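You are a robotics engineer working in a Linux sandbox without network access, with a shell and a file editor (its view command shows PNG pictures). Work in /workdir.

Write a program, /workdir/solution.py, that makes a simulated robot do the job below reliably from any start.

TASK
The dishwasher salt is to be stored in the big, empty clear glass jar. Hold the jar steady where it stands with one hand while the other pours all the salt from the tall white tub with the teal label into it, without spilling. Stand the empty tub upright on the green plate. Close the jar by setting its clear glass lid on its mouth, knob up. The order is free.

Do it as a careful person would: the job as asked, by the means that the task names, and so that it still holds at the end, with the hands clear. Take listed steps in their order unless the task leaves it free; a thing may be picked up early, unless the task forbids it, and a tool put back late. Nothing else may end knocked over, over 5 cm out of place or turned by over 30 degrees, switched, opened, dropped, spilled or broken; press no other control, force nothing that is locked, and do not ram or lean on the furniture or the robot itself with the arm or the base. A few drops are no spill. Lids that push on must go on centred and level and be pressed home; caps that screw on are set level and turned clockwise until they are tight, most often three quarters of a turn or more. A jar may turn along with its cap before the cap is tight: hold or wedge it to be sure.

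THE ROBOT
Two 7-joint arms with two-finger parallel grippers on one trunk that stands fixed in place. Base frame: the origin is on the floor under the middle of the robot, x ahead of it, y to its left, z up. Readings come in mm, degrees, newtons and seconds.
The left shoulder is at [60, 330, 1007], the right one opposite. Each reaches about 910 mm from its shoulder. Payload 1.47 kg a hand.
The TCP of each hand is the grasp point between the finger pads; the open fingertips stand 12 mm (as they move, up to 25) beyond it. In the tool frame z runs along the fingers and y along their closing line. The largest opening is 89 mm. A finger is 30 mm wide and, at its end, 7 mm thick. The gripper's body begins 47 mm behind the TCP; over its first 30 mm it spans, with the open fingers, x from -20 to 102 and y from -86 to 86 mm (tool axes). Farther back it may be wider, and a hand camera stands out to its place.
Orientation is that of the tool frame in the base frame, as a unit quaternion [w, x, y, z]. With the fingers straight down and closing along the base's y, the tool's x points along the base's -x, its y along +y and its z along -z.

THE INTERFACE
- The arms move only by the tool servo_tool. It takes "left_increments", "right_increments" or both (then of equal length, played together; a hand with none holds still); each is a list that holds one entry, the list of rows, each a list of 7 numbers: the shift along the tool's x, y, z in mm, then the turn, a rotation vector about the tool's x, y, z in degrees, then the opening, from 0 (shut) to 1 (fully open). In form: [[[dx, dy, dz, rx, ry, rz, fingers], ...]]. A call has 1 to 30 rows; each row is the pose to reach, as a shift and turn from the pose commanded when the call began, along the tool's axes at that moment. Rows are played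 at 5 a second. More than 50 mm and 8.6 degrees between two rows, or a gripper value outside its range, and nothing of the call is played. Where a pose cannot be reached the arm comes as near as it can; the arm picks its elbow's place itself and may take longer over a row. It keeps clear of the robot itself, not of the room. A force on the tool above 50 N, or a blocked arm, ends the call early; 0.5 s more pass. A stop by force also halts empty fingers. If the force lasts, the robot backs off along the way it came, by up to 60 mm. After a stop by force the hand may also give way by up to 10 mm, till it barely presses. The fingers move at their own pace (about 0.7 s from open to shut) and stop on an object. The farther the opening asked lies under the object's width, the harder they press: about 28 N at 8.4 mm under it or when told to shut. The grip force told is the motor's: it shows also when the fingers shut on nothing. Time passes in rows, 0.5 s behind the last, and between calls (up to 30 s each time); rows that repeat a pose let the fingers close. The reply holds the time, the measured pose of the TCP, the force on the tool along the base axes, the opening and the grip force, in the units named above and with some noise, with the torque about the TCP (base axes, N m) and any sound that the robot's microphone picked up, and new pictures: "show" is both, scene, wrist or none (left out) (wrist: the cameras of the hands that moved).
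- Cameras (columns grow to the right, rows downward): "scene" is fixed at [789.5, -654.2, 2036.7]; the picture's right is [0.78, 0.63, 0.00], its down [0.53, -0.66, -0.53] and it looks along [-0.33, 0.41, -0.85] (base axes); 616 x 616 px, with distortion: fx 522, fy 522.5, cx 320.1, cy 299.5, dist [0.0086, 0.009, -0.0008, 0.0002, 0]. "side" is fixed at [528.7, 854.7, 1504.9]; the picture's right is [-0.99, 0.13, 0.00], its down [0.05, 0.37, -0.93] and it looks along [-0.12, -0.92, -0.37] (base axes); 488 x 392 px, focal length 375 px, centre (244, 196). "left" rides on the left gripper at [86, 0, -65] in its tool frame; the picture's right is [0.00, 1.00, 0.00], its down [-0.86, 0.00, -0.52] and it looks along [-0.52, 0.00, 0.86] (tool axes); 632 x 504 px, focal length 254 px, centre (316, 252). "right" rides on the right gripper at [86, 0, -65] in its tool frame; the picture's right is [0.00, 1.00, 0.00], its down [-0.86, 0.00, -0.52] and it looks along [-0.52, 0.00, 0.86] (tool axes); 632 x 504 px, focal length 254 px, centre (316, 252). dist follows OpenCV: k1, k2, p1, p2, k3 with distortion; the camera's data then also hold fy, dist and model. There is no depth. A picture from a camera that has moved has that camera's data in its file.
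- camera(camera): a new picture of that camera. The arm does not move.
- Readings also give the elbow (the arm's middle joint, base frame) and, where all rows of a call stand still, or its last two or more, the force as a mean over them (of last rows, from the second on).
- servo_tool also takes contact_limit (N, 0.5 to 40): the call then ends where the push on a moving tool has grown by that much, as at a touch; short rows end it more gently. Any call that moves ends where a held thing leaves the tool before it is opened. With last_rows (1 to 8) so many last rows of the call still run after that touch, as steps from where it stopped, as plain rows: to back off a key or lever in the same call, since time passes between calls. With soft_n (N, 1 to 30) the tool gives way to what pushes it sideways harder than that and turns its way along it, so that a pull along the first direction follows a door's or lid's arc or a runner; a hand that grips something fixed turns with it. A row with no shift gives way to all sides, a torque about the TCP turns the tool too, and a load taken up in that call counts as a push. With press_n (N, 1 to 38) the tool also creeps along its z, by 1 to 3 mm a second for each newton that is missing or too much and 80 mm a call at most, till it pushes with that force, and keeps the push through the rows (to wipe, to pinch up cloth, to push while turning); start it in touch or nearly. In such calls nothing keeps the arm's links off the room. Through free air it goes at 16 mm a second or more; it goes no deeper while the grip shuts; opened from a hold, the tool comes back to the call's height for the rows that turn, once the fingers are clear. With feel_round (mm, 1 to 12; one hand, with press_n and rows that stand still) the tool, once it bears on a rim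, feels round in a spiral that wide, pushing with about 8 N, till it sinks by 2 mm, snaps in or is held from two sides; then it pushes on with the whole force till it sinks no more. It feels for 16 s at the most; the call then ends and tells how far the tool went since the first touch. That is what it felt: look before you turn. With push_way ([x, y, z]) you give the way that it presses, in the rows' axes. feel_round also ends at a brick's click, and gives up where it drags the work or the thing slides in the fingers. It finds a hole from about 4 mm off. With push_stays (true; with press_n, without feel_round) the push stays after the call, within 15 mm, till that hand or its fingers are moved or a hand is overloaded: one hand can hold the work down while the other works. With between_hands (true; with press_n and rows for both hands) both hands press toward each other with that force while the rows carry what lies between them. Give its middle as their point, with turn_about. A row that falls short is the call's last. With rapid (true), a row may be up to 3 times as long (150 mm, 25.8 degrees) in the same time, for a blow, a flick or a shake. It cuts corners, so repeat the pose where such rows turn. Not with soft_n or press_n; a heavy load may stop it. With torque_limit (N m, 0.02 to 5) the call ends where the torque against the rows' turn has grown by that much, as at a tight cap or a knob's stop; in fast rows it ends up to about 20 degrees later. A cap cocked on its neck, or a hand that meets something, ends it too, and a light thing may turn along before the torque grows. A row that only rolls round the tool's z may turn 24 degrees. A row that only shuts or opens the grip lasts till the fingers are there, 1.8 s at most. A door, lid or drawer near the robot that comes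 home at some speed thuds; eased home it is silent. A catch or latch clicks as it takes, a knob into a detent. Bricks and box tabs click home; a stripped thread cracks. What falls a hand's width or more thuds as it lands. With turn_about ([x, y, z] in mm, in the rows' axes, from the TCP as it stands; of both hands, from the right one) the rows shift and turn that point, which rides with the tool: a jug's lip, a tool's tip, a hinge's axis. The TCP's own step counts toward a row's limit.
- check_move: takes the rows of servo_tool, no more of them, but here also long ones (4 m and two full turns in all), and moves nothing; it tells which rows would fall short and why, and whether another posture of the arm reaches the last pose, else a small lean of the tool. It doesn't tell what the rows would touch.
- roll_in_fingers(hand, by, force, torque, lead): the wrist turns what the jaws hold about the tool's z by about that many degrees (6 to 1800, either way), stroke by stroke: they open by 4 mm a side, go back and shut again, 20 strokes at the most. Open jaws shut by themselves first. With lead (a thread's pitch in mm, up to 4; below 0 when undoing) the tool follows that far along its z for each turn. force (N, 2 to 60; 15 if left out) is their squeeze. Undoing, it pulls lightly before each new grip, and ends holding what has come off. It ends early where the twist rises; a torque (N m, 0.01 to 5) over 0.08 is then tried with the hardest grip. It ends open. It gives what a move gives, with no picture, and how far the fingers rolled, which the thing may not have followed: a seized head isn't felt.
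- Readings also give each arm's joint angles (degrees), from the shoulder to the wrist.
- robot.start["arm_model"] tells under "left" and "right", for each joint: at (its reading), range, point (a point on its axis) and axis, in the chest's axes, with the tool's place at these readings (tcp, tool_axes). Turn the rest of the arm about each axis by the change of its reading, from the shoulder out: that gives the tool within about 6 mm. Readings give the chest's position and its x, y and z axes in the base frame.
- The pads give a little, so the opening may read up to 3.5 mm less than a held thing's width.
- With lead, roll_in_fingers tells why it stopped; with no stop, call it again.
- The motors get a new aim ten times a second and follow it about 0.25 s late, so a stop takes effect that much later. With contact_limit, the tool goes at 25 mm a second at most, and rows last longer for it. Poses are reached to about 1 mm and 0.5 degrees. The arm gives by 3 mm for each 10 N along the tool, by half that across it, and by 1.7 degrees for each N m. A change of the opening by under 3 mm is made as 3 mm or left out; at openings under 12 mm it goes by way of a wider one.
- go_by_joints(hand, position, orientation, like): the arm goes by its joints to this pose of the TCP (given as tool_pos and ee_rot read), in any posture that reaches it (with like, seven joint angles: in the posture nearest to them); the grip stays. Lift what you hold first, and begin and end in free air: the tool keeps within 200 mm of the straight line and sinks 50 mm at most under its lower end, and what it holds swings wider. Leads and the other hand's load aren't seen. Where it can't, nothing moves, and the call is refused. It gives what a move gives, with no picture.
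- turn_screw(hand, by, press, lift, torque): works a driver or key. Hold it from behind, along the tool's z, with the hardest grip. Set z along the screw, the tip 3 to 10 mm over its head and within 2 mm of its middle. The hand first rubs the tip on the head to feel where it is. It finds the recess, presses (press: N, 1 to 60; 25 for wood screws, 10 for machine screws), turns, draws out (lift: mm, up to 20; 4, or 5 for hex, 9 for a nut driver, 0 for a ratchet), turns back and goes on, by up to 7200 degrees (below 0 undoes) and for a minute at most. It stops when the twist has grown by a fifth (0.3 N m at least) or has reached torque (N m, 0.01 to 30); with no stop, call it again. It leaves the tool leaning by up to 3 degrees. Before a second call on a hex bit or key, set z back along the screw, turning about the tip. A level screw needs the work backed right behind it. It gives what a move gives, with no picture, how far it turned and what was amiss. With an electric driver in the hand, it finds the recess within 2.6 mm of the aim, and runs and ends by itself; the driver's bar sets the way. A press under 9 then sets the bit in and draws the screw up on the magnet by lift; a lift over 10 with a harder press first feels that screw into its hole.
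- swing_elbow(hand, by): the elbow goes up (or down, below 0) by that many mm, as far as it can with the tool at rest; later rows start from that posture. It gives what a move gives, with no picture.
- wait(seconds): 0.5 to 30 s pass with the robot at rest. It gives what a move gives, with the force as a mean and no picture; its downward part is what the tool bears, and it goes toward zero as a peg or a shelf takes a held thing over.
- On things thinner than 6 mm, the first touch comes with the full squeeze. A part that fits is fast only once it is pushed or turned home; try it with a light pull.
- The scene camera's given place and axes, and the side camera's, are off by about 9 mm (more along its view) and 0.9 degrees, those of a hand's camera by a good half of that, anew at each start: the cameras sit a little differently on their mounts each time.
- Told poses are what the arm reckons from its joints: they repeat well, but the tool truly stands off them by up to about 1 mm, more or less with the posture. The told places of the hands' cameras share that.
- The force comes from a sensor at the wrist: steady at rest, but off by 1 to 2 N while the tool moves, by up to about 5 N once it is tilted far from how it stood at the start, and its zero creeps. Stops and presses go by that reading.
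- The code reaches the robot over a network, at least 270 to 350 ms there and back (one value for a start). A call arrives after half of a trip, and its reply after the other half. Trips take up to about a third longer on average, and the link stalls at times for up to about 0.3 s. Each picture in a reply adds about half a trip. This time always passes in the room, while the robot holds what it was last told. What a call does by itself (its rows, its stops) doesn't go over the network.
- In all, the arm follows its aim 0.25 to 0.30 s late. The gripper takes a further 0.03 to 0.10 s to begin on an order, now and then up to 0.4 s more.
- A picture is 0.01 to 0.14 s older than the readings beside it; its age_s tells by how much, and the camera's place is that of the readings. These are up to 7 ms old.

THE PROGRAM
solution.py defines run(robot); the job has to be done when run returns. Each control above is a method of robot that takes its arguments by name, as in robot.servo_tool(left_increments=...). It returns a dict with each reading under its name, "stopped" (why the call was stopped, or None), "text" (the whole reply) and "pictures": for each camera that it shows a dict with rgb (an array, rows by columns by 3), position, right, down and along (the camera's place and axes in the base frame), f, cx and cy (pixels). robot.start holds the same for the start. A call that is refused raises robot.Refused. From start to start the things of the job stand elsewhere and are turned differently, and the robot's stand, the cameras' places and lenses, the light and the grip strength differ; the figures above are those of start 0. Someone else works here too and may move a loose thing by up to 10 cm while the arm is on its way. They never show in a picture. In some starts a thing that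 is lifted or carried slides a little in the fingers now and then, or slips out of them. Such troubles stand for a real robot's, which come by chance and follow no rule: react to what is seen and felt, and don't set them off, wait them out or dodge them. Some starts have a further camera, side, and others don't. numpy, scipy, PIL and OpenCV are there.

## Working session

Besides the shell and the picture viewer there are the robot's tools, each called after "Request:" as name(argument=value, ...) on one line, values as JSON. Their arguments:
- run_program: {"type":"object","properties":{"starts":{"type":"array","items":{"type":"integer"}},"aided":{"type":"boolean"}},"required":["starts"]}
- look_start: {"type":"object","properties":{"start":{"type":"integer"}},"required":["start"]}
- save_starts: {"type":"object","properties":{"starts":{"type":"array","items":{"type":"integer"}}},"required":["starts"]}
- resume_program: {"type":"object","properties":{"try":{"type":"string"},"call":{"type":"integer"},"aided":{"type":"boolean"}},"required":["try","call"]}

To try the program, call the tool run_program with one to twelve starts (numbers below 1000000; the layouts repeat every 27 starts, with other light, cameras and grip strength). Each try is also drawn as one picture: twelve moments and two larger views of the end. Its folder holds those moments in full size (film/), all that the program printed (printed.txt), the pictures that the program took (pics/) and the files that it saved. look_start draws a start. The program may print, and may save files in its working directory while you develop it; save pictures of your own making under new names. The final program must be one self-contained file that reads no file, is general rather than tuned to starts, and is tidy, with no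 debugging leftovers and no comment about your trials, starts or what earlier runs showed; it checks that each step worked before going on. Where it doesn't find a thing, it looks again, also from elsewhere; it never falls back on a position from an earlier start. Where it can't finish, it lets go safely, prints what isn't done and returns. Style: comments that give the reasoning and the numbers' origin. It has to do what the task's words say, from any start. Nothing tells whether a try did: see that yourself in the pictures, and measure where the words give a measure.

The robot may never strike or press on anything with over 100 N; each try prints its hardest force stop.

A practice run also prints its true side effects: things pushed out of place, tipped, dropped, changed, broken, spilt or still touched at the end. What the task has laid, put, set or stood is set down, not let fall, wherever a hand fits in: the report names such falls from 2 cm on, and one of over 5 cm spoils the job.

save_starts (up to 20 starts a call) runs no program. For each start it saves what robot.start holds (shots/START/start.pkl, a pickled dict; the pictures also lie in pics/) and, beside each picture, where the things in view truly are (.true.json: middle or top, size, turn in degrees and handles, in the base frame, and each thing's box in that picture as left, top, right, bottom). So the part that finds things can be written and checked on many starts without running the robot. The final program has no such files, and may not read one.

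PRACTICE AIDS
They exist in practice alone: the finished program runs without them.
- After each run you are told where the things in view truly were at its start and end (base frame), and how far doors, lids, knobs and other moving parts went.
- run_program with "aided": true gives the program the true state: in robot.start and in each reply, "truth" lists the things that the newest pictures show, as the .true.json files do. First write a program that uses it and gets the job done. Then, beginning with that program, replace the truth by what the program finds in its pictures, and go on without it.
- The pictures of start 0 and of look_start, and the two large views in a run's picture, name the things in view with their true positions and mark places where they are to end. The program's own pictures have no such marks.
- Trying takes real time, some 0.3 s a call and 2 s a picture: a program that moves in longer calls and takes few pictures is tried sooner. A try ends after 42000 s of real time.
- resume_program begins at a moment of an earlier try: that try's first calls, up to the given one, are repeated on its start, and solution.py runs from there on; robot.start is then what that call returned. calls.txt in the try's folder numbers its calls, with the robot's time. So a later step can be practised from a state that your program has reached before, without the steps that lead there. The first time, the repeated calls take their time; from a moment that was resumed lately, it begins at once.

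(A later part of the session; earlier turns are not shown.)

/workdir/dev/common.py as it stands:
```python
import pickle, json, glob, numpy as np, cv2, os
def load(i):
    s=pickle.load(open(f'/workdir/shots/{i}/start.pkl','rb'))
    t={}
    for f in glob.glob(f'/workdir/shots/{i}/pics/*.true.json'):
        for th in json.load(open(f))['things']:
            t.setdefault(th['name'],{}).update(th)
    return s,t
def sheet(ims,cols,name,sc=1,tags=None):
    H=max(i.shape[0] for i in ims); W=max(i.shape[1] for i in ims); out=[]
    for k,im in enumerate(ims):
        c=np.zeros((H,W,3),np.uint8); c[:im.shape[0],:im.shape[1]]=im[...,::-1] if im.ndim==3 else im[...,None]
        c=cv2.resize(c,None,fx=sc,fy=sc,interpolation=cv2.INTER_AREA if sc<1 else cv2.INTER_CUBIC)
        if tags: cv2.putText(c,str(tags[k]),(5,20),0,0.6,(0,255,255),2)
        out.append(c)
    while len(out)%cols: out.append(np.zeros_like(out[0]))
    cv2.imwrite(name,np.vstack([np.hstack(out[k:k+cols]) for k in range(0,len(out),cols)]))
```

```bash
cd /workdir; cat src/a_base.py
```

```text
"""Pour the salt into the glass jar, stand the tub on the green plate and close the jar.

The left hand pinches the jar's lip while the right hand pours; then the right hand puts the
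tub away and the left hand sets the lid on. All four things are round, so each is found by
matching its rings to the edges in the wrist cameras' pictures, first from high above and then
again on the way down, because someone may move it meanwhile.

Lengths are in mm and angles in degrees. A pose is a 4 x 4 matrix in the base frame. A thing's
frame has its origin in the middle of its foot, z along its axis and x away from the hand.
"""
import itertools

import cv2
import numpy as np
from scipy.optimize import least_squares
from scipy.spatial.transform import Rotation

X, Y, Z = np.eye(3)


class Trouble(Exception):
    """A step did not work."""


# ------------------------------------------------------------------------------------ geometry

def unit(v):
    return v / np.linalg.norm(v, axis=-1, keepdims=True)


def spin(axis, angle):
    """Rotation matrix about a unit axis."""
    x, y, z = axis
    k = np.array([[0, -z, y], [z, 0, -x], [-y, x, 0]])
    return np.eye(3) + np.sin(np.radians(angle)) * k + (1 - np.cos(np.radians(angle))) * k @ k


def pose(place=(0, 0, 0), axes=np.eye(3)):
    m = np.eye(4)
    m[:3, :3], m[:3, 3] = axes, place
    return m


def shift(x=0.0, y=0.0, z=0.0):
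    return pose((x, y, z))


def turn(axis, angle):
    return pose(axes=spin(axis, angle))


def upright(foot, heading):
    """Frame of a thing that stands at foot and is taken along that compass heading."""
    return pose(foot, spin(Z, heading))


def pitched(pitch):
    """Tool axes that point along x and down by pitch, with the camera on top."""
    return spin(Y, pitch) @ np.column_stack([Z, -Y, X])


def place_of(m):
    return m[:3, 3]


def rotation_vector(axes):
    return Rotation.from_matrix(axes).as_rotvec(degrees=True)


def apart(a, b):
    """Distance and angle between two poses."""
    return (np.linalg.norm(place_of(a) - place_of(b)),
            np.linalg.norm(rotation_vector(a[:3, :3].T @ b[:3, :3])))


def line(a, b, step=40.0, sweep=7.0):
    """Poses from a (left out) to b, within the 50 mm and 8.6 degrees that a row may take."""
    distance, angle = apart(a, b)
    count = int(max(1, np.ceil(distance / step), np.ceil(angle / sweep)))
    twist = rotation_vector(a[:3, :3].T @ b[:3, :3])
    return [pose(place_of(a) + (place_of(b) - place_of(a)) * part,
                 a[:3, :3] @ Rotation.from_rotvec(twist * part, degrees=True).as_matrix())
            for part in np.arange(1, count + 1) / count]


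def through(poses, **steps):
    """Straight lines from each of the poses to the next."""
    return [p for a, b in zip(poses, poses[1:]) for p in line(a, b, **steps)]


# ---------------------------------------------------------------------------- the things' sizes

COUNTER = 914.0       # height of the counter top, a standard 36 inches
TUB_HEIGHT, TUB_RADIUS = 130.0, 39.0
JAR_HEIGHT = 220.0
PLATE_WELL = 6.0      # the plate's flat middle lies this far over the counter
LID_SEAT = 210.0      # the skirt of the seated lid hangs 10 mm down into the neck
# The jar's outline as (radius, height): belly, neck and flared lip, measured from the side.
JAR_OUTLINE = np.array([(68, 0), (92, 90), (93, 120), (90, 150), (80, 168), (61, 185), (60, 208),
                        (66, 217), (66, 220)], float)


class Shape:
    """The rings that a round thing shows, measured in close pictures of it.

    Each ring is (radius, height, step, edge). step weighs brightness that rises outward (below
    0: falls), edge weighs a contrast of either sign, for rings whose look depends on what lies
    behind them. A match runs from about 0.2 for clutter to 0.7; sure lies between the two.
    """

    def __init__(self, name, rings, sure, green=False):
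        self.name, self.rings, self.sure, self.green = name, np.array(rings, float), sure, green


JAR = Shape("jar", [(57, 205, -1, .5), (62, 208, .7, .5), (57, 195, 0, .5), (65, 218, 0, .5)], .3)
LID = Shape("lid", [(68, 12, 1, .5), (52.5, 10, -.7, .3), (56.5, 10, .5, .3),
                    (20, 58, .3, 0), (17, 58, -.3, 0)], .38)
TUB = Shape("tub", [(37, 130, 1, .5), (41, 130, -.6, .3)], .4)
PLATE = Shape("green plate", [(99, 17, -1, 0)], .35, green=True)
# Between the fingers the tub is so near that its 2 mm wall shows as two separate edges.
TUB_NEAR = Shape("tub", [(37.3, 130, .5, 1), (39.3, 130, 0, 1)], .35)
# So near, the lid also shows where its dome begins.
LID_NEAR = Shape("lid", [(68.7, 11.5, 1, .5), (55.5, 12, .5, .4), (52.5, 12, -.6, .4),
                         (48.5, 32, -.5, .3), (20.5, 58, .3, 0), (18.3, 58, -.5, 0)], .33)
# Seen at a slant from close by, the jar shows the foot of its neck and its shoulder best.
JAR_NEAR = Shape("jar", [(61, 184, .5, .3), (66, 184, -.5, 0), (63, 210, .5, .3), (57, 212, -.5, 0),
                         (54, 194, 0, .5), (90, 158, .5, .3), (86, 152, -.5, 0), (83, 170, 0, .5)], .23)


# -------------------------------------------------------------------------------------- vision

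def sample(image, pixels):
    """Interpolated values at (column, row) positions of any shape; 0 outside the image."""
    flat = pixels.reshape(-1, 2).astype(np.float32)
    block = np.pad(flat, ((0, -len(flat) % 1024), (0, 0))).reshape(-1, 1024, 2)
    values = cv2.remap(image, block, None, cv2.INTER_LINEAR).reshape(-1, *image.shape[2:])
    return values[:len(flat)].reshape(pixels.shape[:-1] + image.shape[2:])


# The wrist cameras in tool axes: the given place, and a view tipped 31 degrees toward the fingers.
MOUNT = pose((86.3, 0, -64.9), spin(Y, -31.1) @ spin(Z, 90))


def told_camera(picture):
    axes = np.column_stack([picture["right"], picture["down"], picture["along"]])
    return pose(picture["position"], Rotation.from_matrix(axes).as_matrix())


def small_move(six):
    return pose(six[:3], Rotation.from_rotvec(six[3:], degrees=True).as_matrix())


class View:
    """A wrist camera's picture, with the camera's pose corrected for how it sits on its mount."""

    def __init__(self, picture, correction):
        self.rgb = picture["rgb"].astype(np.float32)
        self.grey = self.rgb.mean(2)
        self.tool = told_camera(picture) @ np.linalg.inv(MOUNT)
        self.camera = told_camera(picture) @ correction
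        self.focal = picture["f"]
        self.centre = np.array([picture["cx"], picture["cy"]]) - 0.5
        self.fields = {}

    def project(self, points):
        local = (points - place_of(self.camera)) @ self.camera[:3, :3]
        return local[..., :2] / np.maximum(local[..., 2:], 1) * self.focal + self.centre

    def edges(self, green):
        """Per pixel the gradient, cut to length 1 at most, and whether the pixel counts.

        The cut lets faint glass weigh as much as hard shadows. The black fingers are left out.
        """
        if green not in self.fields:
            if green:
                excess = self.rgb[..., 1] - self.rgb[..., ::2].max(2)
                image = np.clip(excess / (self.rgb[..., 1] + 20) / 0.25, 0.2, 1)
            else:
                image = np.log(self.grey + 20)
            image = cv2.GaussianBlur(image, (0, 0), 2.0 if green else 0.9)
            gradient = np.dstack([cv2.Scharr(image, -1, 1, 0), cv2.Scharr(image, -1, 0, 1)]) / 32
            length = np.linalg.norm(gradient, axis=2, keepdims=True)
            grain = 0.1 if green else 1.5 * np.median(length[:len(length) // 2])
            counts = np.ones_like(length)
            if not green:
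                black = cv2.blur(self.rgb.max(2), (3, 3)) < 0.3 * np.percentile(self.grey, 75)
                counts[cv2.dilate(black.astype(np.uint8), np.ones((7, 7), np.uint8)) > 0] = 0
            self.fields[green] = np.dstack([gradient / np.hypot(length, grain) * counts, counts])
        return self.fields[green]

    def match(self, shape, frames, points=90):
        """How well the shape's rings lie on edges, for each of the frames (n x 4 x 4)."""
        angle = np.tile(np.linspace(0, 2 * np.pi, points, endpoint=False), len(shape.rings))
        radius, height, step, edge = np.repeat(shape.rings, points, axis=0).T
        cos, sin = np.cos(angle), np.sin(angle)
        spots = np.float32([radius * cos, radius * sin, height, np.ones_like(cos)])
        tangents = np.float32([-sin, cos])
        weight = np.abs(step) + edge
        local = (np.linalg.inv(self.camera) @ frames)[:, :3].astype(np.float32)
        scores = []
        for part in np.array_split(local, len(local) // 2000 + 1):
            spot, tangent = part @ spots, part[..., :2] @ tangents
            flat = spot[:, :2] / np.maximum(spot[:, 2:], 1)
            way = unit((tangent[:, :2] - flat * tangent[:, 2:]).transpose(0, 2, 1) + 1e-9)
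            seen = sample(self.edges(shape.green), flat.transpose(0, 2, 1) * self.focal + self.centre)
            across = seen[..., 1] * way[..., 0] - seen[..., 0] * way[..., 1]
            along = seen[..., 0] * way[..., 0] + seen[..., 1] * way[..., 1]
            # Up to a quarter of the rings may be hidden at no cost.
            scores.append((across @ step + (across ** 2 - along ** 2) @ edge)
                          / np.maximum(seen[..., 2] @ weight, 0.75 * weight.sum()))
        return np.concatenate(scores)


def grid(*axes):
    return np.stack(np.meshgrid(*axes, indexing="ij"), -1).reshape(-1, len(axes))


def best_fit(score, reach, step):
    """Maximise score(parameters, points) within +-reach: a grid, then its peaks refined."""
    step = np.array(step, float)
    coarse = grid(*[np.arange(-(r // s), r // s + 1) * s for r, s in zip(reach, step)])
    scores = score(coarse, 24)
    around = grid(*[np.arange(-2, 3)] * len(step)) * step
    fits = []
    for _ in range(8):
        best = coarse[scores.argmax()]
        scores[(np.abs(coarse - best) < 3.5 * step).all(1)] = -1
        for scale in (0.5, 0.2, 0.08):
            near = best + around * scale
            fine = score(near, 90)
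            best = near[fine.argmax()]
        fits.append((best, fine.max()))
    return max(fits, key=lambda fit: fit[1])


def locate(views, shape, near, reach, step=2.0):
    """Foot of the thing that stands within reach (x, y) of near, at its height; None if not seen.

    Of several views the best three count: a mug or a dish that mimics a ring in one view stands
    at another height, so the other views don't agree with it.
    """
    def score(offsets, points):
        frames = np.tile(pose(near), (len(offsets), 1, 1))
        frames[:, :2, 3] += offsets
        return np.sort([view.match(shape, frames, points) for view in views], axis=0)[-3:].mean(0)

    offset, match = best_fit(score, reach, (step, step))
    return near + np.append(offset, 0) if match >= shape.sure else None


def locate_held(view, shape, expected):
    """Frame of a thing between the fingers; None if not seen.

    The flat pads let it slide along its x and z and swing about its y. The swing is taken
    about the first ring's middle, where it is least mixed up with the slide.
    """
    pivot = shift(z=shape.rings[0, 1])
    sunk = expected @ shift(z=-15)   # it slides down rather than up

    def frames(moves):
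        local = np.tile(np.eye(4), (len(moves), 1, 1))
        local[:, :3, 3] = moves[:, :3]
        local[:, :3, :3] = Rotation.from_rotvec(moves[:, 3:] * Y, degrees=True).as_matrix()
        return sunk @ pivot @ local @ np.linalg.inv(pivot)

    move, match = best_fit(lambda moves, points: view.match(shape, frames(moves), points),
                           (21, 1.5, 33, 18), (1.5, 1.5, 1.5, 3))
    return frames(move[None])[0] if match >= shape.sure else None


# The outline of the fully open +y finger as the wrist camera sees it: straight edges in tool
# axes, fitted to pictures of the gripper (half of the 89 mm opening, 30 mm wide, tip at 12 mm).
FINGER_EDGES = np.array([((-11, 44.45, 12.17), (11, 44.45, 12.17)),
                         ((-14.9, 44.45, 8), (-14.9, 44.45, -20)),
                         ((15, 47, 11.55), (15, 50.5, 11.55)),
                         ((15, 51.6, 10), (15, 51.6, -2)),
                         ((15, 52.6, -9), (15, 52.6, -23))])


def tie_points(pictures):
    """For each pair of pictures: the told cameras and the rays to the specks that both show."""
    sift, found = cv2.SIFT_create(contrastThreshold=0.01), []
    for picture in pictures:
        view = View(picture, np.eye(4))
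        specks, looks = sift.detectAndCompute(view.grey.astype(np.uint8), view.edges(False)[..., 2].astype(np.uint8))
        flat = (cv2.KeyPoint_convert(specks) - view.centre) / view.focal
        found.append((view.camera, np.column_stack([flat, np.ones(len(flat))]), looks))
    ties = []
    for (camera_a, rays_a, looks_a), (camera_b, rays_b, looks_b) in itertools.combinations(found, 2):
        pairs = np.array([(best.queryIdx, best.trainIdx) for best, second
                          in cv2.BFMatcher().knnMatch(looks_a, looks_b, k=2)
                          if best.distance < 0.7 * second.distance], int).reshape(-1, 2)
        rays = unit(rays_a[pairs[:, 0]]), unit(rays_b[pairs[:, 1]])
        # What rides with the hand keeps its ray, and a mismatch is off by more than any mount.
        good = ((np.linalg.norm(rays[0] - rays[1], axis=1) > 0.05)
                & (np.abs(ray_gaps(camera_a, camera_b, *rays)) < 0.015))
        ties.append((camera_a, camera_b, rays[0][good], rays[1][good]))
    return ties


def ray_gaps(camera_a, camera_b, rays_a, rays_b):
    """The angle (radians) by which each pair of rays fails to meet."""
    across = unit(np.cross(place_of(camera_b) - place_of(camera_a), rays_a @ camera_a[:3, :3].T))
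    return (across * (rays_b @ camera_b[:3, :3].T)).sum(1)


def mount_correction(pictures):
    """How the wrist camera really sits, from where its own open fingers show in the pictures.

    The told place is some 5 mm off, as much as the play between the fingers and the tub.
    The brightest value of each pixel is used, so that the black fingers stand out even where one
    picture has something dark behind them.
    """
    view = View(pictures[0], np.eye(4))
    grey = np.max([cv2.GaussianBlur(p["rgb"].mean(2).astype(np.float32), (0, 0), 0.7)
                   for p in pictures], axis=0)
    spots, ways, insides = [], [], []
    for mirror, (a, b) in itertools.product(([1, 1, 1], [1, -1, 1]), FINGER_EDGES):
        for spot in np.linspace(a, b, max(5, int(np.linalg.norm(b - a) / 1.5))):
            spots.append(spot * mirror)
            ways.append(unit(b - a) * mirror)
            insides.append(np.multiply((0, 47, -5), mirror))
    spots = np.array(spots)

    def pixels(points, six):
        m = np.linalg.inv(MOUNT @ small_move(six))
        local = points @ m[:3, :3].T + place_of(m)
        return local[..., :2] / local[..., 2:] * view.focal + view.centre

    six = np.zeros(6)
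    told = pixels(spots, six)
    outward = unit(pixels(spots + 0.1 * np.array(ways), six) - told)[:, ::-1] * [1, -1]
    outward *= np.sign(((told - pixels(np.array(insides), six)) * outward).sum(1))[:, None]

    # First the shift alone, on a grid; moving the camera is moving the fingers the other way.
    shifts = grid(*[np.arange(-18, 19.0)] * 3)
    tried = pixels(spots[::3] - (shifts @ MOUNT[:3, :3].T)[:, None], six)
    capped = np.minimum(grey, 120)
    contrast = sample(capped, tried + 2.5 * outward[::3]) - sample(capped, tried - 2.5 * outward[::3])
    six[:3] = shifts[contrast.mean(1).argmax()]

    ties = tie_points(pictures[1:])

    def misfit(s, found, clear):
        gaps = [ray_gaps(a @ small_move(s), b @ small_move(s), *rays) for a, b, *rays in ties]
        return np.r_[((pixels(spots, s) - found) * outward).sum(1)[clear] / 0.5,
                     np.concatenate(gaps) * view.focal / 0.3, s[:3] / 4, s[3:] / 0.4]

    # Then all six, to the steepest rise across each edge, with a weak pull to the told pose.
    for reach in (4, 2, 2):
        offsets = np.arange(-reach, reach + 0.01, 0.125)
        scan = pixels(spots, six)[:, None] + outward[:, None] * offsets[:, None]
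        rise = sample(grey, scan + 0.75 * outward[:, None]) - sample(grey, scan - 0.75 * outward[:, None])
        found, clear = scan[np.arange(len(scan)), rise.argmax(1)], rise.max(1) > 15
        six = least_squares(misfit, six, args=(found, clear), loss="soft_l1").x
    return small_move(six)
```

```bash
cd /workdir; cat src/b_arm.py
```

```text
# ---------------------------------------------------------------------------------------- arms

HIGH = COUNTER + 310   # at this height a hand, and the tub or lid in it, passes over the open jar
# Places (x, |y|, z) from which the wrist cameras survey the counter, as high as the arms reach.
# They don't lie on one line, so that the three pictures also give the camera's tilt.
STATIONS = np.array([(525, 290, 1295), (500, 200, 1200), (525, 110, 1285)], float)
# Joint angles at the first station, solved from the arm model. The left elbow stands 30 degrees out
# from straight up; the right one 60 degrees, which leaves its wrist the whole roll of the pour.
POSTURES = {"left": [64, -21, -40, 86, -24, 83, 20], "right": [-83, 37, 131, 84, -48, 95, 34]}


def raised(m, height=HIGH):
    return shift(z=max(0.0, height - m[2, 3])) @ m


def gripper_balls(width):
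    """The hand as balls (x, y, z, radius) in tool axes: fingers, links, body, camera, wrist."""
    tip, side = 12 + 13 * (1 - (width / 89) ** 2), width / 2
    rods = [((0, -30, -67), (0, 30, -67), 21), ((0, -22, -100), (0, 22, -100), 33),
            ((0, -15, -130), (0, 15, -130), 38), ((-45, 0, -95), (-45, 0, -115), 19),
            ((92, 0, -76), (92, 0, -77), 22), ((0, 0, -160), (0, 0, -250), 44)]
    for s in (1, -1):
        rods += [((x, s * (side + 4), tip - 4), (x, s * (side + 5), tip - 35), 5) for x in (-11, 0, 11)]
        for x in (-8, 8):
            knuckle = (x, s * (side + 32), tip - 72)
            rods += [((x, s * (side + 10), tip - 44), knuckle, 10), (knuckle, (x, s * 45, -88), 10)]
    return np.array([(*spot, r) for a, b, r in rods
                     for spot in np.linspace(a, b, int(np.linalg.norm(np.subtract(b, a)) / r) + 2)])


def jar_clearance(poses, width, jar):
    """Least gap between the hand, opened to width, and the jar along the poses."""
    balls, poses = gripper_balls(width), np.array(through(poses, step=15))
    spots = balls[:, :3] @ poses[:, :3, :3].transpose(0, 2, 1) + poses[:, None, :3, 3] - jar
    radius, height = np.hypot(spots[..., 0], spots[..., 1]), spots[..., 2]
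    wall = np.vstack([np.linspace(a, b, 12) for a, b in zip(JAR_OUTLINE, JAR_OUTLINE[1:])])
    gap = np.hypot(np.maximum(radius[..., None] - wall[:, 0], 0), height[..., None] - wall[:, 1]).min(-1)
    return (gap - balls[:, 3]).min()


class Hand:
    """One arm with its gripper and camera. readings is shared by both hands and kept fresh."""

    def __init__(self, robot, readings, name):
        self.robot, self.readings, self.name = robot, readings, name
        self.side = np.array([1, 1 if name == "left" else -1, 1])
        self.shoulder = robot.start["chest position"] + self.side * (60, 330, 0)
        self.opening = 1.0
        self.correction = np.eye(4)

    def reading(self, key):
        return np.array(self.readings[f"{self.name}_{key}"], float)

    @property
    def pose(self):
        return pose(self.reading("tool_pos"),
                    Rotation.from_quat(np.roll(self.reading("ee_rot"), -1)).as_matrix())

    @property
    def width(self):
        return float(self.reading("gripper_width"))

    def bearing(self, point):
        """Compass heading from the shoulder to the point, the easiest one for the wrist."""
        way = point - self.shoulder
        return np.degrees(np.arctan2(way[1], way[0]))

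    def stations(self, offset=(0, 0, 0)):
        return [pose(place * self.side, pitched(62)) for place in STATIONS + offset]

    def stretch(self, m):
        """The way from the shoulder to the wrist, which lies 270 mm behind the TCP."""
        return place_of(m @ shift(z=-270)) - self.shoulder

    def above(self, m):
        """m at the carrying height or more, drawn in where it would stretch the arm over 690 mm."""
        way = self.stretch(raised(m))
        excess = np.hypot(way[0], way[1]) - np.sqrt(690 ** 2 - way[2] ** 2)
        return pose(-max(0.0, excess) * unit(way * (1, 1, 0))) @ raised(m)

    def can_follow(self, poses):
        """Whether the arm reaches all the poses in turn.

        Folded to under 250 mm it is about to meet the trunk, and the least correction may fail.
        """
        return (min(np.linalg.norm(self.stretch(p)) for p in poses) > 250
                and "every row is in reach" in self.robot.check_move(**self.rows(poses))["text"])

    def picture(self):
        return self.robot.camera(camera=self.name)["pictures"][self.name]

    def look(self):
        return View(self.picture(), self.correction)

    def rows(self, poses):
        steps = np.linalg.inv(self.pose) @ np.array(poses)
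        return {f"{self.name}_increments": [[[*place_of(s).tolist(), *rotation_vector(s[:3, :3]).tolist(),
                                              self.opening] for s in steps]]}

    def play(self, poses, **options):
        """Servo through the poses, one a row; returns why it was stopped, or None."""
        for first in range(0, len(poses), 30):
            self.readings.update(self.robot.servo_tool(**self.rows(poses[first:first + 30]), **options))
            if self.readings["stopped"]:
                return self.readings["stopped"]
        return None

    def move(self, *poses, **steps):
        """Go through free air in straight lines, and make sure that the hand got there."""
        if all(max(apart(self.pose, p)) < 1 for p in poses):
            return
        # The last pose comes twice, to let the arm settle.
        stopped = self.play(through([self.pose, *poses, poses[-1]], **steps))
        if not stopped and max(apart(self.pose, poses[-1])) > 3:
            stopped = self.play(line(self.pose, poses[-1], **steps))
        if stopped or max(apart(self.pose, poses[-1])) > 5:
            raise Trouble(f"the {self.name} hand did not get where it should: {stopped or 'out of reach'}")

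    def rise(self):
        self.move(self.above(self.pose), step=20)

    def feel(self, goal, step):
        """Go slowly toward the goal; True if something was met on the way.

        The force reading wanders by up to 2 N in motion, so the limit is 3 N and a touch counts
        only when a second try gets no further.
        """
        touch = None
        for _ in range(5):
            if not self.play(line(self.pose, goal, step), contact_limit=3):
                return False
            if touch is not None and apart(self.pose, touch)[0] < 1.5:
                break
            touch = self.pose
        return True

    def fingers(self, width):
        """Open or shut to this width where the hand stands."""
        self.opening = min(1.0, width / 89)
        self.play([self.pose] * 4)

    def unfold(self):
        """Go to the first station, high over the counter, in the posture that the job needs."""
        goal = self.stations()[0]
        self.readings.update(self.robot.go_by_joints(
            hand=self.name, position=place_of(goal).tolist(), like=POSTURES[self.name],
            orientation=np.roll(Rotation.from_matrix(goal[:3, :3]).as_quat(), 1).tolist()))

    def go_home(self):
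        """Leave the things by the straight way, then undo any twist that the arm has taken on."""
        self.rise()
        if self.can_follow(self.stations()[:1]):
            self.move(self.stations()[0])
        self.unfold()
```

```bash
cd /workdir; cat src/c_job.py
```

```text
# ------------------------------------------------------------------------------ grips and paths

HEADINGS = (0, -15, 15, -30, 30, -45, 45, -60, 60)   # turns away from the easiest heading
PINCH_SIDE = 70        # compass direction from the jar's axis to the pinch: left and a little ahead
LID_HEADING = -30      # about the direction from the left shoulder to the middle of the counter
POUR_WAYS = (115, 100, 130, 90)   # compass directions in which the salt may run, best first


def overhead(heading):
    """The tool, in the jar's frame, with the camera looking straight down from 410 mm."""
    return upright(410 * Z, heading) @ pose(axes=pitched(59)) @ pose(-place_of(MOUNT))


class Grip:
    """How a thing is taken.

    stops are the tool's poses in the thing's frame on the way in, each with the shape that the
    camera sees from there. The first two lie above the thing and the last is the grip itself.
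    opening is the fingers' width on the way, width the range in which they end on the thing.
    slack is how far (x, y, z) it may slide and still leave half of its room on the pads.
    """

    def __init__(self, stops, opening, width, slack=None):
        self.stops, self.opening, self.width, self.slack = stops, opening, width, slack
        self.tool, self.shape = stops[-1]


# The tub is taken at half height from the side, 5 mm short of its axis to keep the gripper's body
# off it; 20 degrees of pitch lift the wrist off the counter and let the camera look into the tub.
# It tips before the wrist feels it, so the hand looks every 25 mm, too short a push to upset it.
ON_TUB = pose((-5, 0, 63), pitched(20))
TUB_GRIP = Grip([(shift(-75, 0, 247) @ ON_TUB, TUB), (shift(-75, 0, 110) @ ON_TUB, TUB),
                 (shift(-75, 0, 30) @ ON_TUB, TUB), (shift(-50, 0, 20) @ ON_TUB, TUB_NEAR),
                 (shift(-25, 0, 10) @ ON_TUB, TUB_NEAR), (ON_TUB, TUB_NEAR)], 89, (70, 83), (9, 9, 22))
# The lid is taken by its knob, 37 mm wide at 60 mm height. At 55 degrees of pitch the arm reaches
# far and the camera looks straight down on the lid.
ON_LID = pose((0, 0, 60), pitched(55)) @ shift(z=-8)
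LID_GRIP = Grip([(shift(z=244) @ ON_LID, LID), (shift(z=70) @ ON_LID, LID_NEAR),
                 (ON_LID, LID_NEAR)], 67, (30, 42), (9, 9, 10))
# The jar is wider than the jaws, so they pinch its lip. They lean out by 35 degrees, as the lip's
# flare does, and 25 degrees toward the robot, which leaves the mouth to the other hand.
ON_JAR = (pose((59, -3.5, 205), spin(Y, 35) @ np.column_stack([-Y, -X, -Z]) @ spin(Y, 25))
          @ shift(z=-25))
JAR_GRIP = Grip([(overhead(LID_HEADING - PINCH_SIDE), JAR), (ON_JAR @ shift(z=-50), JAR_NEAR),
                 (ON_JAR, JAR_NEAR)], 31, (4, 20))
BACK = shift(z=-60)    # draws the open fingers clear of what they held


def pouring(jar, way, tilt):
    """The tub's frame at this tilt of a pour in the compass direction way.

    The tub turns about its lip. The lip stays 22 mm short of the axis of the 114 mm wide mouth,
    as the salt runs out forward, and sinks as far as keeps the tub's foot 10 mm off the jar.
    The hand points 20 degrees off the tilt's axis, toward the jar, so that it stays off the rim.
    """
    above = np.interp(tilt, (0, 30, 45, 60, 75, 95, 120, 135), (150, 100, 72, 50, 36, 20, 20, 30))
    return (upright(jar, way) @ shift(-22, 0, JAR_HEIGHT + above) @ turn(Y, tilt)
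            @ shift(-TUB_RADIUS, 0, -TUB_HEIGHT) @ turn(Z, -70))


def salt_left(view, tub):
    """Whether grains show on the tub's floor: their contrast is about 0.3, the bare floor's 0.05."""
    spots = grid(*[np.arange(-25, 26.0)] * 2, [4.0])
    eye = place_of(np.linalg.inv(tub) @ view.camera)
    in_mouth = spots + (eye - spots) * (TUB_HEIGHT - 4) / (eye[2] - 4)
    # The wall's foot and the near rim, which hides part of the floor, are edges too: keep off both.
    clear = (np.hypot(*spots[:, :2].T) < 25) & (np.hypot(*in_mouth[:, :2].T) < 33)
    image = np.log(view.grey + 20)
    grains = cv2.GaussianBlur(image, (0, 0), 2) - cv2.GaussianBlur(image, (0, 0), 6)
    contrast = sample(grains, view.project(spots[clear] @ tub[:3, :3].T + place_of(tub)))
    return clear.any() and np.percentile(contrast, 99) > 0.15


# ------------------------------------------------------------------------------------- the job

class Load:
    """A thing in a hand: how it was gripped, where it stood and how the tool sits on it now."""

    def __init__(self, grip, origin, tool):
        self.grip, self.origin, self.tool = grip, origin, np.linalg.inv(origin) @ tool


class Job:
    def __init__(self, robot):
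        self.robot = robot
        readings = dict(robot.start)
        self.left, self.right = Hand(robot, readings, "left"), Hand(robot, readings, "right")
        self.feet = {}     # by name: where each thing was last seen standing
        self.loads = {}    # by hand: what it holds
        self.headings, self.troubled = np.array(HEADINGS), False

    # -- looking

    def survey(self):
        """Calibrate both wrist cameras and find the four things."""
        views = []
        for hand in (self.left, self.right):
            pictures, stations = [self.robot.start["pictures"][hand.name]], hand.stations()
            hand.fingers(89)
            hand.unfold()
            for station in stations:
                hand.move(station)
                pictures.append(hand.picture())
            hand.move(stations[0])
            hand.correction = mount_correction(pictures)
            views += [View(picture, hand.correction) for picture in pictures[1:]]
        for shape in (JAR, TUB, PLATE, LID):
            if not self.search(views, shape):
                self.look_around(shape)

    def search(self, views, shape):
        """Look for a thing on all of the counter that the arms reach."""
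        foot = locate(views, shape, np.array([650, 0, COUNTER]), (300, 720), 4.0)
        if foot is not None:
            self.feet[shape.name] = foot
        return foot is not None

    def look_around(self, shape):
        """Search again with the hands that are free, from other places each time."""
        self.feet.pop(shape.name, None)
        free = [hand for hand in (self.left, self.right) if hand not in self.loads]
        for offset in ((0, 0, 0), (70, -50, -30), (-70, 80, 0)):
            views = []
            for hand in free:
                hand.go_home()
            for hand in free:
                for station in hand.stations(offset):
                    hand.move(hand.above(station))
                    views.append(hand.look())
                hand.move(hand.stations()[0])
            if views and self.search(views, shape):
                return

    def foot(self, shape):
        """Where a thing stands; it is sought if that isn't known."""
        if shape.name not in self.feet:
            self.look_around(shape)
        if shape.name not in self.feet:
            raise Trouble(f"the {shape.name} was not found")
        return self.feet[shape.name]

    def track(self, hand, shape, wide):
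        """Look at a thing again; True if it is still where it was.

        Its old place is tried first, so that a look-alike nearby can't draw the fit away. With
        wide it is then sought as far as someone may have moved it, and after that everywhere.
        """
        views, old = [hand.look()], self.foot(shape)
        foot = locate(views, shape, old, (10, 10))
        if foot is None and wide:
            foot = locate(views, shape, old, (130, 130))
            if foot is None:
                self.look_around(shape)
        if foot is not None:
            self.feet[shape.name] = foot
        return foot is not None and np.linalg.norm(foot - old) < 8

    def holds(self, hand):
        least, most = self.loads[hand].grip.width
        return least < hand.width < most

    def watch(self, hand):
        """See how the load sits in the fingers now, as it may have slid; returns the view."""
        load = self.loads[hand]
        if not self.holds(hand):
            raise Trouble(f"the {load.grip.shape.name} slipped out of the fingers")
        view = hand.look()
        frame = locate_held(view, load.grip.shape, view.tool @ np.linalg.inv(load.tool))
        if frame is None:
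            raise Trouble(f"the {load.grip.shape.name} is not seen between the fingers")
        load.tool = np.linalg.inv(frame) @ view.tool
        return view

    def watch_closely(self, hand):
        """The same, but a load that has slid beyond its slack is to be taken afresh."""
        self.watch(hand)
        load = self.loads[hand]
        if (np.abs(place_of(load.tool - load.grip.tool)) > load.grip.slack).any():
            raise Trouble(f"the {load.grip.shape.name} has slid too far in the fingers")

    # -- taking and putting

    def choose(self, hand, foot, route, width):
        """The heading for a route at this place that the arm can follow, well clear of the jar."""
        options = []
        for heading in hand.bearing(foot) + self.headings:
            poses = [upright(foot, heading) @ tool for tool in route]
            poses[0] = hand.above(poses[0])
            if hand.can_follow(poses):
                gap = jar_clearance(poses, width, self.foot(JAR))
                if gap > 15:
                    return heading
                options.append((gap, heading))
        if not options or max(options)[0] < 2:
            raise Trouble(f"the {hand.name} hand has no free way")
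        return max(options)[1]

    def approach(self, hand, stops, opening, heading=None):
        """Go in by the stops, looking at the thing from each; returns the thing's frame.

        Where it has moved, or the hand meets something, the hand backs out and starts again.
        """
        route, shape = [tool for tool, _ in stops], stops[0][1]
        for _ in range(6):
            hand.rise()
            foot = self.foot(shape)
            frame = upright(foot, self.choose(hand, foot, route, opening) if heading is None else heading)
            hand.opening, passed = opening / 89, []
            for tool, look in stops:
                if len(passed) < 2:
                    hand.move(frame @ tool if passed else hand.above(frame @ tool))
                elif hand.feel(frame @ tool, 5):
                    break
                if not self.track(hand, look, wide=not passed):
                    break
                frame[:3, 3] = self.foot(shape)
                passed.append(hand.pose)
            else:
                return frame
            hand.move(*reversed(passed), step=20)
        raise Trouble(f"the {hand.name} hand did not get to the {shape.name}")

    def grip(self, hand, grip, heading=None):
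        frame = self.approach(hand, grip.stops, grip.opening, heading)
        hand.move(frame @ grip.tool)
        self.loads[hand] = load = Load(grip, frame, frame @ grip.tool)
        hand.fingers(0)
        load.tool = np.linalg.inv(frame) @ hand.pose
        if not self.holds(hand):
            raise Trouble(f"the {grip.shape.name} is not between the fingers")

    def take(self, hand, grip):
        """Grip the tub or the lid, see that it comes along, and lift it to the carrying height."""
        self.grip(hand, grip)
        self.watch(hand)
        hand.move(shift(z=30) @ hand.pose, step=8)
        self.watch_closely(hand)
        hand.rise()
        self.watch_closely(hand)

    def lower(self, hand, frame):
        """Lower the load onto the frame; returns how far above it the load came to rest."""
        load = self.loads[hand]
        hand.move(shift(z=35) @ frame @ load.tool, step=20)
        self.watch(hand)
        goal = frame @ load.tool
        hand.move(shift(z=32) @ goal)
        hand.feel(shift(z=-15) @ goal, 2)
        return hand.pose[2, 3] - goal[2, 3]

    def let_go(self, hand):
        """Open, draw the fingers straight back and go up."""
        hand.fingers(self.loads[hand].grip.opening)
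        del self.loads[hand]
        hand.move(hand.pose @ BACK, step=12)
        hand.rise()

    def put_back(self, hand):
        """Stand the load where it came from, feeling for the counter from as high as it may hang."""
        load = self.loads[hand]
        goal = load.origin @ load.tool
        if np.linalg.norm(place_of(hand.pose)[:2] - place_of(goal)[:2]) > 30:
            hand.rise()
            hand.move(hand.above(goal), step=20)
        hand.move(shift(z=min(60, hand.pose[2, 3] - goal[2, 3])) @ goal, step=20)
        hand.feel(shift(z=-15) @ goal, 2)

    # -- the steps

    def pour(self):
        """Hold the jar with the left hand and empty the tub into it with the right."""
        self.grip(self.left, JAR_GRIP, PINCH_SIDE)
        hand, jar = self.right, self.foot(JAR)
        self.take(hand, TUB_GRIP)
        load = self.loads[hand]

        def path(way, tilts):
            return [pouring(jar, way, tilt) @ load.tool for tilt in tilts]

        way = next((way for way in POUR_WAYS if hand.can_follow(path(way, range(0, 136, 15)))), None)
        if way is None:
            raise Trouble("the right arm can't reach the pour")
        hand.move(*path(way, [0]), step=20)
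        for _ in range(3):
            try:
                # The salt begins to run at about 90 degrees; from 70 on the tub turns 7.5 degrees a second.
                for tilts in (np.arange(4, 41, 4), np.arange(43, 71, 3), np.r_[71.5:135:1.5, [135] * 5]):
                    self.watch_closely(hand)
                    if not self.holds(self.left):
                        raise Trouble("the jar is no longer held")
                    hand.move(*path(way, tilts))
            finally:
                tilt = np.degrees(np.arccos(min(1.0, (hand.pose @ np.linalg.inv(load.tool))[2, 2])))
                hand.move(*path(way, [*np.arange(tilt - 5, 0, -5), 0]))
            if not salt_left(self.watch(hand), hand.pose @ np.linalg.inv(load.tool)):
                return self.let_go(self.left)
        raise Trouble("salt is left in the tub")

    def stand_tub(self):
        """Stand the tub in the middle of the plate.

        The tub hides the plate from its own hand, so the left hand watches it from above the jar.
        """
        hand = self.right
        if hand not in self.loads:
            self.take(hand, TUB_GRIP)
        for _ in range(4):
            well, tool = self.foot(PLATE) + PLATE_WELL * Z, self.loads[hand].tool
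            hand.rise()
            frame = upright(well, self.choose(hand, well, [tool, tool, tool @ BACK], 89))
            hand.move(hand.above(frame @ tool), shift(z=35) @ frame @ tool, step=25)
            self.left.move(self.left.above(upright(self.foot(JAR), PINCH_SIDE) @ ON_JAR @ BACK))
            seen = locate([self.left.look()], PLATE, self.foot(PLATE), (130, 130), 4.0)
            if seen is not None and np.linalg.norm(seen - self.foot(PLATE)) > 20:
                self.feet[PLATE.name] = seen
            elif abs(self.lower(hand, frame)) < 4:
                break
        else:
            del self.feet[PLATE.name]
            raise Trouble("the tub found no footing on the plate")
        self.feet[TUB.name] = well
        self.let_go(hand)
        self.track(hand, TUB, wide=True)
        plate = locate([hand.look()], PLATE, self.foot(PLATE), (130, 130), 4.0)
        if plate is None or np.linalg.norm((self.foot(TUB) - plate)[:2]) > 35:
            del self.feet[PLATE.name]
            raise Trouble("the tub is not seen standing on the plate")
        hand.go_home()

    def close_jar(self):
        """Set the lid into the jar's mouth.

        Its skirt has 4 mm of play in the neck. On the rim it would rest 8 mm or more too high.
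        """
        hand = self.left
        self.approach(hand, [(overhead(0), JAR)], LID_GRIP.opening, LID_HEADING)
        self.take(hand, LID_GRIP)
        seat = upright(self.foot(JAR) + LID_SEAT * Z, LID_HEADING)
        hover = shift(z=60) @ seat @ self.loads[hand].tool
        hand.move(raised(hand.pose, hover[2, 3]), hover, step=25)
        self.watch(hand)
        for _ in range(2):
            height = self.lower(hand, seat)
            print("lid height", round(height, 1))
            if 4.5 < height < 15:
                on_rim = hand.pose
                hand.play([on_rim] * 3, press_n=8, feel_round=8, push_way=(-Z @ on_rim[:3, :3]).tolist())
                height -= on_rim[2, 3] - hand.pose[2, 3]
                print("lid height", round(height, 1))
            if -7 < height < 4.5:
                break
        else:
            raise Trouble("the lid did not sink into the jar's mouth")
        self.let_go(hand)
        hand.move(hand.above(upright(self.foot(JAR), LID_HEADING) @ shift(z=40) @ overhead(0)))
        if locate([hand.look()], LID, place_of(seat), (10, 10)) is None:
            raise Trouble("the lid is not seen on the jar")

    def park(self):
        for hand in (self.left, self.right):
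            hand.go_home()

    # -- when a step fails

    def recover(self):
        """Put back what is held and bring both hands up, so that a step can start afresh."""
        for hand in (self.right, self.left):
            if hand in self.loads:
                if self.holds(hand) and self.loads[hand].grip is not JAR_GRIP:
                    self.put_back(hand)
                self.let_go(hand)
            hand.go_home()
        self.headings = -self.headings   # come from the other side next time

    def attempt(self, step):
        """Try a step up to six times; True once it has worked."""
        for _ in range(6):
            try:
                if self.troubled:
                    self.recover()
                    self.troubled = False
                step()
                return True
            except (Trouble, self.robot.Refused) as trouble:
                print(f"{step.__name__}: {trouble}")
                self.troubled = True
        return False


def run(robot):
    job = Job(robot)
    poured = job.attempt(job.survey) and job.attempt(job.pour)
    # While there is salt in the tub, the tub stays off the plate and the jar stays open.
    steps = {"pouring the salt into the jar": poured,
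             "standing the tub on the plate": poured and job.attempt(job.stand_tub),
             "closing the jar": poured and job.attempt(job.close_jar),
             "taking the hands away": job.attempt(job.park)}
    undone = [step for step, done in steps.items() if not done]
    print("Not done: " + ", ".join(undone) if undone else "Done.")
```

```bash
cd /workdir; cat dev/x7.py; cat dev/hook.py; cat dev/cache.py; cat dev/draw.py; tail -30 runs/015_start15/out.txt; cat runs/015_start15/calls.txt | sed -n 50,75p
```

```text
# ---- development only: let the empty tub fall on its way, then look
import pickle
def run(robot):
    job=Job(robot); r=job.right; r.opening=0.0; log=[]
    T={}
    for t in robot.start['truth']: T.setdefault(t['name'],t)
    rng=np.random.default_rng(int(abs(r.pose[0,3]*1000+r.pose[1,3]*77))+SEED)
    y=r.pose[1,3]-rng.uniform(130,260); goal=pose((r.pose[0,3]+rng.uniform(-30,10),y-100,1224),spin(Z,rng.uniform(-30,0))@pitched(20))
    poses=line(r.pose,goal,25); rows=r.rows(poses)
    for row,p in zip(rows['right_increments'][0],poses): row[6]=1.0 if p[1,3]<y else 0.0
    r.readings.update(robot.servo_tool(**rows)); r.opening=1.0; robot.wait(seconds=5)
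    for h in (job.left,r): h.opening=1.0; h.go_home()
    for h in (job.left,r):
        for s in h.stations():
            h.move(s); rep=robot.camera(camera=h.name); log.append((h.name,rep))
        h.move(h.stations()[0])
    pickle.dump(log,open('drop.pkl','wb'))
    for t in log[-2][1]['truth']+log[-3][1]['truth']:
        if 'tub' in t['name']: print(t); break
SEED=0


# ---- development only
import pickle, sys
_run = run
class _Spy:
    def __init__(s, robot): s.r=robot; s.start=robot.start; s.Refused=robot.Refused; s.log=[('start',None,robot.start)]; s.last=dict(robot.start); s.n=0
    def __getattr__(s, name):
        f=getattr(s.r,name)
        def call(**kw):
            r=f(**kw); s.n+=1; s.last.update(r if name!='check_move' else {})
            fr=sys._getframe(1); names=[]
            while fr and len(names)<6 and fr.f_code.co_name!='run': names.append(fr.f_code.co_name); fr=fr.f_back
            tag='<'.join(names)
            if name=='camera': s.log.append((tag,kw['camera'],dict(s.last),s.n)); print(s.n,'camera',kw['camera'],len(s.log)-1,tag)
            elif name=='check_move': print(s.n,'check_move',tag,r['text'][:200])
            else:
                h=kw.get('hand') or ('left' if 'left_increments' in kw else 'right')
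                print(s.n,name,h,r['time_s'],r[h+'_tool_pos'],'F',r[h+'_ft_force'],'w',r[h+'_gripper_width'],r[h+'_grasp_force'],'q',[round(a) for a in r[h+'_joint angles']],tag,r['stopped'] or '')
                extra=[l for l in r['text'].split('\n') if l.split(':')[0] not in r and l.strip()]
                if extra: print('     TEXT',extra)
            return r
        return call
def _trace(name):
    f=globals()[name]
    def g(*a,**k):
        r=f(*a,**k)
        if name=='best_fit': print('     fit',np.round(r[0],1),round(float(r[1]),2))
        elif name=='locate': print('     locate',a[1].name,None if r is None else np.round(r,1))
        return r
    globals()[name]=g
_trace('best_fit'); _trace('locate')
def run(robot):
    real=sys.stdout; sys.stdout=open('out.txt','w',buffering=1); spy=_Spy(robot)
    try: _run(spy)
    finally:
        sys.stdout=real; pickle.dump(spy.log,open('log.pkl','wb'))
        print(''.join(l for l in open('out.txt') if not l[:1].isdigit() and not l.startswith('  '))[:600])
import sys,os; sys.path.insert(0,'/workdir/dev')
from draw import *
def views(pat,sel):
    """yield (start,k,tag,view,truth,readings) for log entries chosen by sel(tag,hand)"""
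    for f in sorted(glob.glob(f'/workdir/runs/{pat}/log.pkl')):
        d=os.path.dirname(f)
        for i,st,T,L in runs(os.path.basename(d)):
            if not os.path.exists(d+'/corr.pkl'): pickle.dump({h:H.correction for h,H in hands(st,L).items()},open(d+'/corr.pkl','wb'))
            C=pickle.load(open(d+'/corr.pkl','rb'))
            for k,(tag,h,r,n) in enumerate(L[1:],1):
                if sel(tag,h): yield os.path.basename(d),k,tag,View(r['pictures'][h],C[h]),truth(r),r
def fitxy(v,shape,foot,reach=4,step=1.0):
    def sc(off,points):
        fr=np.tile(pose(foot),(len(off),1,1)); fr[:,:2,3]+=off; return v.match(shape,fr,points)
    return best_fit(sc,(reach,reach),(step,step))
import sys; sys.path.insert(0,'/workdir/dev')
from t4 import *
from common import sheet
def hands(st,L):
    rb=Rb(); rb.start=st; H={}
    for h in ('left','right'):
        H[h]=Hand(rb,dict(st),h); P=[l[2]['pictures'][h] for l in L if l[1]==h][:3]; H[h].correction=mount_correction([st["pictures"][h]]+P)
    return H
def crop(v,F,rings,R=150,sc=2,at=None):
    im=cv2.resize(v.rgb.astype(np.uint8),None,fx=sc,fy=sc,interpolation=cv2.INTER_CUBIC); a=np.linspace(0,2*np.pi,36,endpoint=False)
    for r,z in rings:
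        for u in v.project(np.column_stack([r*np.cos(a),r*np.sin(a),z+0*a])@F[:3,:3].T+place_of(F)): cv2.circle(im,tuple(int(round((x+.5)*sc-.5)) for x in u),1,(255,0,0),-1)
    c=(v.project(place_of(F@shift(z=rings[0][1] if at is None else at)))*sc).astype(int); im=np.pad(im,((R*sc*2,)*2,(R*sc*2,)*2,(0,0))); return im[c[1]+R*sc:c[1]+3*R*sc,c[0]+R*sc:c[0]+3*R*sc]
447 camera left 141 picture<look<watch<take<close_jar<attempt
     fit [ 1.5 -0.9 14.7  0. ] 0.71
448 servo_tool left 614.4 [724.9, 233.7, 1010.2] F [0.6, -0.1, -2.4] w 37.5 27.5 q [49, 22, -45, 102, 31, 29, -21] play<move<take<close_jar<attempt 
449 camera left 142 picture<look<watch<watch_closely<take<close_jar
     fit [ 0.   0.2 15.2 -0.4] 0.7
450 servo_tool left 618.8 [725.5, 234.0, 1224.3] F [0.3, -0.2, -2.3] w 37.5 27.0 q [43, 23, -50, 67, 24, 63, -12] play<move<rise<take<close_jar<attempt 
451 camera left 143 picture<look<watch<watch_closely<take<close_jar
     fit [ 0.   0.  14.7  0.2] 0.56
452 servo_tool left 623.7 [629.8, 9.6, 1253.7] F [0.2, 0.1, -2.6] w 37.5 27.4 q [61, 19, -44, 65, 19, 67, -9] play<move<close_jar<attempt 
453 camera left 144 picture<look<watch<close_jar<attempt
     fit [-0.1  0.  16.   0. ] 0.58
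454 servo_tool left 626.5 [629.8, 10.2, 1227.0] F [0.0, -0.4, -2.2] w 37.5 26.8 q [64, 16, -44, 74, 16, 60, -9] play<move<lower<close_jar<attempt 
455 camera left 145 picture<look<watch<lower<close_jar<attempt
     fit [-0.1 -0.1 14.9  0. ] 0.57
456 servo_tool left 629.0 [629.7, 9.5, 1224.9] F [0.0, -0.3, -2.1] w 37.5 26.9 q [64, 16, -44, 74, 16, 60, -9] play<move<lower<close_jar<attempt 
457 servo_tool left 633.9 [630.2, 9.9, 1190.8] F [-0.1, 0.4, -1.9] w 37.5 26.9 q [66, 14, -43, 82, 14, 54, -8] play<feel<lower<close_jar<attempt stopped in row 20 (left hand): the force on the tool changed by as much as was asked; the commanded pose now lies on the row's line, as far along as the tool got
458 servo_tool left 635.3 [629.9, 10.4, 1190.9] F [0.2, 0.2, -1.8] w 37.5 26.7 q [66, 13, -43, 82, 14, 53, -8] play<feel<lower<close_jar<attempt stopped in row 3 (left hand): the force on the tool changed by as much as was asked; the commanded pose now lies on the row's line, as far along as the tool got
lid height -1.3
459 servo_tool left 637.2 [630.0, 10.3, 1190.9] F [0.2, -0.2, -0.2] w 66.3 0.0 q [66, 13, -43, 82, 14, 54, -8] play<fingers<let_go<close_jar<attempt 
460 servo_tool left 639.5 [600.9, 27.9, 1240.4] F [0.4, 0.3, 0.1] w 66.3 0.0 q [68, 7, -43, 80, 8, 60, -5] play<move<let_go<close_jar<attempt 
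461 servo_tool left 640.8 [599.0, 27.4, 1263.3] F [0.4, 0.0, -0.4] w 66.3 0.1 q [62, 15, -43, 65, 14, 74, -7] play<move<close_jar<attempt 
462 camera left 146 picture<look<close_jar<attempt
     fit [ 0.6 -0.6] 0.52
     locate lid [ 635.     6.4 1124. ]
463 check_move can_follow<go_home<park<attempt every row is in reach
464 servo_tool left 644.5 [525.4, 290.2, 1294.4] F [0.1, -0.4, -0.3] w 66.3 0.1 q [61, -20, -39, 87, -22, 82, 19] play<move<go_home<park<attempt 
465 go_by_joints left 645.6 [525.5, 289.9, 1294.5] F [0.2, -0.3, -0.3] w 66.3 0.2 q [61, -20, -39, 87, -22, 82, 19] unfold<go_home<park<attempt 
466 check_move can_follow<go_home<park<attempt every row is in reach
467 go_by_joints right 647.1 [525.2, -289.7, 1295.2] F [0.7, 0.6, 0.6] w 88.7 0.1 q [-84, 36, 131, 84, -47, 95, 33] unfold<go_home<park<attempt 
Not done: standing the tub on the plate
50 96.5 s servo_tool
51 101.3 s servo_tool
52 107.8 s servo_tool
53 108.1 s camera
54 110.5 s servo_tool
55 112.6 s servo_tool
56 114.2 s servo_tool
57 115.5 s servo_tool
58 115.9 s check_move
59 119.1 s servo_tool
60 121.4 s servo_tool
61 123.7 s servo_tool
62 124.2 s check_move
63 126.7 s servo_tool
64 128.0 s go_by_joints
65 128.4 s check_move
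66 130.8 s servo_tool
67 132.2 s go_by_joints
68 132.7 s check_move
69 135.2 s servo_tool
70 135.6 s camera
71 136.3 s check_move
72 137.4 s go_by_joints
73 137.8 s check_move
74 140.2 s servo_tool
75 141.4 s go_by_joints
```

Request:
resume_program(try="015_start3", call=58, aided=true)

```text
start 3: the program ran to its end; ended at 146 s after 20 calls; force stops 0; side effects: salt tub tipped; salt tub was dropped, not set down; picture: runs/016_start3/film.png
truly, at the start (base frame, mm): glass jar middle [553.0, 85.0, 1024.0], turned 73.0 degrees; softener salt tub middle [572.0, -94.0, 979.0], turned -167.0 degrees; side plate middle [499.0, -384.0, 924.0], turned -86.0 degrees; glass jar lid middle [526.0, 323.0, 948.0], turned -89.0 degrees
truly, at the end (base frame, mm): glass jar middle [554.0, 85.0, 1024.0], turned 73.0 degrees; softener salt tub middle [460.0, -197.0, 953.0], turned 106.0 degrees; side plate middle [499.0, -384.0, 924.0], turned -86.0 degrees; glass jar lid middle [526.0, 323.0, 948.0], turned -89.0 degrees; mug middle [755.0, -380.0, 961.0], turned -120.0 degrees
truly, parts that move: utensil drawer slides from 0 (shut) to 420 (open) mm: 0 at the start, 0 to 0 on the way, 0 at the end; towel drawer slides from 0 (shut) to 420 (open) mm: 0 at the start, 0 to 0 on the way, 0 at the end
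{'name': 'softener salt tub', 'centre': [460.0, -197.0, 953.0], 'size': [80.0, 78.0, 130.0], 'yaw': 106.0, 'tilt': 89, 'foot_top_z': [905.0, 1000.0]}
```

Request:
resume_program(try="015_start10", call=59, aided=true)

```text
start 10: the program ran to its end; ended at 146 s after 21 calls; force stops 0; side effects: salt tub tipped; salt tub was dropped, not set down; picture: runs/017_start10/film.png
truly, at the start (base frame, mm): glass jar middle [510.0, 71.0, 1024.0], turned -86.0 degrees; softener salt tub middle [491.0, -203.0, 979.0], turned -77.0 degrees; side plate middle [517.0, -474.0, 924.0], turned -65.0 degrees; glass jar lid middle [566.0, 272.0, 948.0], turned 173.0 degrees
truly, at the end (base frame, mm): glass jar middle [510.0, 71.0, 1024.0], turned -85.0 degrees; softener salt tub middle [-57.0, -324.0, 39.0], turned 122.0 degrees; side plate middle [517.0, -474.0, 924.0], turned -65.0 degrees; glass jar lid middle [566.0, 272.0, 948.0], turned 173.0 degrees; dish cloth middle [652.0, 482.0, 927.0], its own corners [[572.0, 519.0, 915.0], [585.0, 460.0, 916.0], [719.0, 380.0, 915.0], [728.0, 589.0, 915.0]], 53% lying open; mug middle [755.0, -430.0, 961.0], turned -120.0 degrees
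truly, parts that move: utensil drawer slides from 0 (shut) to 420 (open) mm: 0 at the start, 0 to 0 on the way, 0 at the end; towel drawer slides from 0 (shut) to 420 (open) mm: 0 at the start, 0 to 0 on the way, 0 at the end
{'name': 'softener salt tub', 'centre': [-57.0, -324.0, 39.0], 'size': [80.0, 78.0, 130.0], 'yaw': 122.0, 'tilt': 89, 'foot_top_z': [-18.0, 95.0]}
```

Request:
resume_program(try="015_start13", call=57, aided=true)

```text
start 13: the program ran to its end; ended at 146 s after 20 calls; force stops 0; side effects: salt tub tipped; salt tub was dropped, not set down; picture: runs/018_start13/film.png
truly, at the start (base frame, mm): glass jar middle [518.0, 67.0, 1024.0], turned 66.0 degrees; softener salt tub middle [633.0, -158.0, 979.0], turned 78.0 degrees; side plate middle [512.0, -377.0, 924.0], turned -58.0 degrees; glass jar lid middle [544.0, 286.0, 948.0], turned 174.0 degrees
truly, at the end (base frame, mm): glass jar middle [519.0, 66.0, 1024.0], turned 67.0 degrees; softener salt tub middle [444.0, -259.0, 952.0], turned -64.0 degrees; side plate middle [512.0, -377.0, 924.0], turned -58.0 degrees; glass jar lid middle [544.0, 286.0, 948.0], turned 174.0 degrees; mug middle [755.0, -380.0, 961.0], turned -120.0 degrees
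truly, parts that move: utensil drawer slides from 0 (shut) to 420 (open) mm: 0 at the start, 0 to 0 on the way, 0 at the end; towel drawer slides from 0 (shut) to 420 (open) mm: 0 at the start, 0 to 0 on the way, 0 at the end
{'name': 'softener salt tub', 'centre': [444.0, -259.0, 952.0], 'size': [80.0, 78.0, 130.0], 'yaw': -64.0, 'tilt': 89, 'foot_top_z': [895.0, 1008.0]}
```

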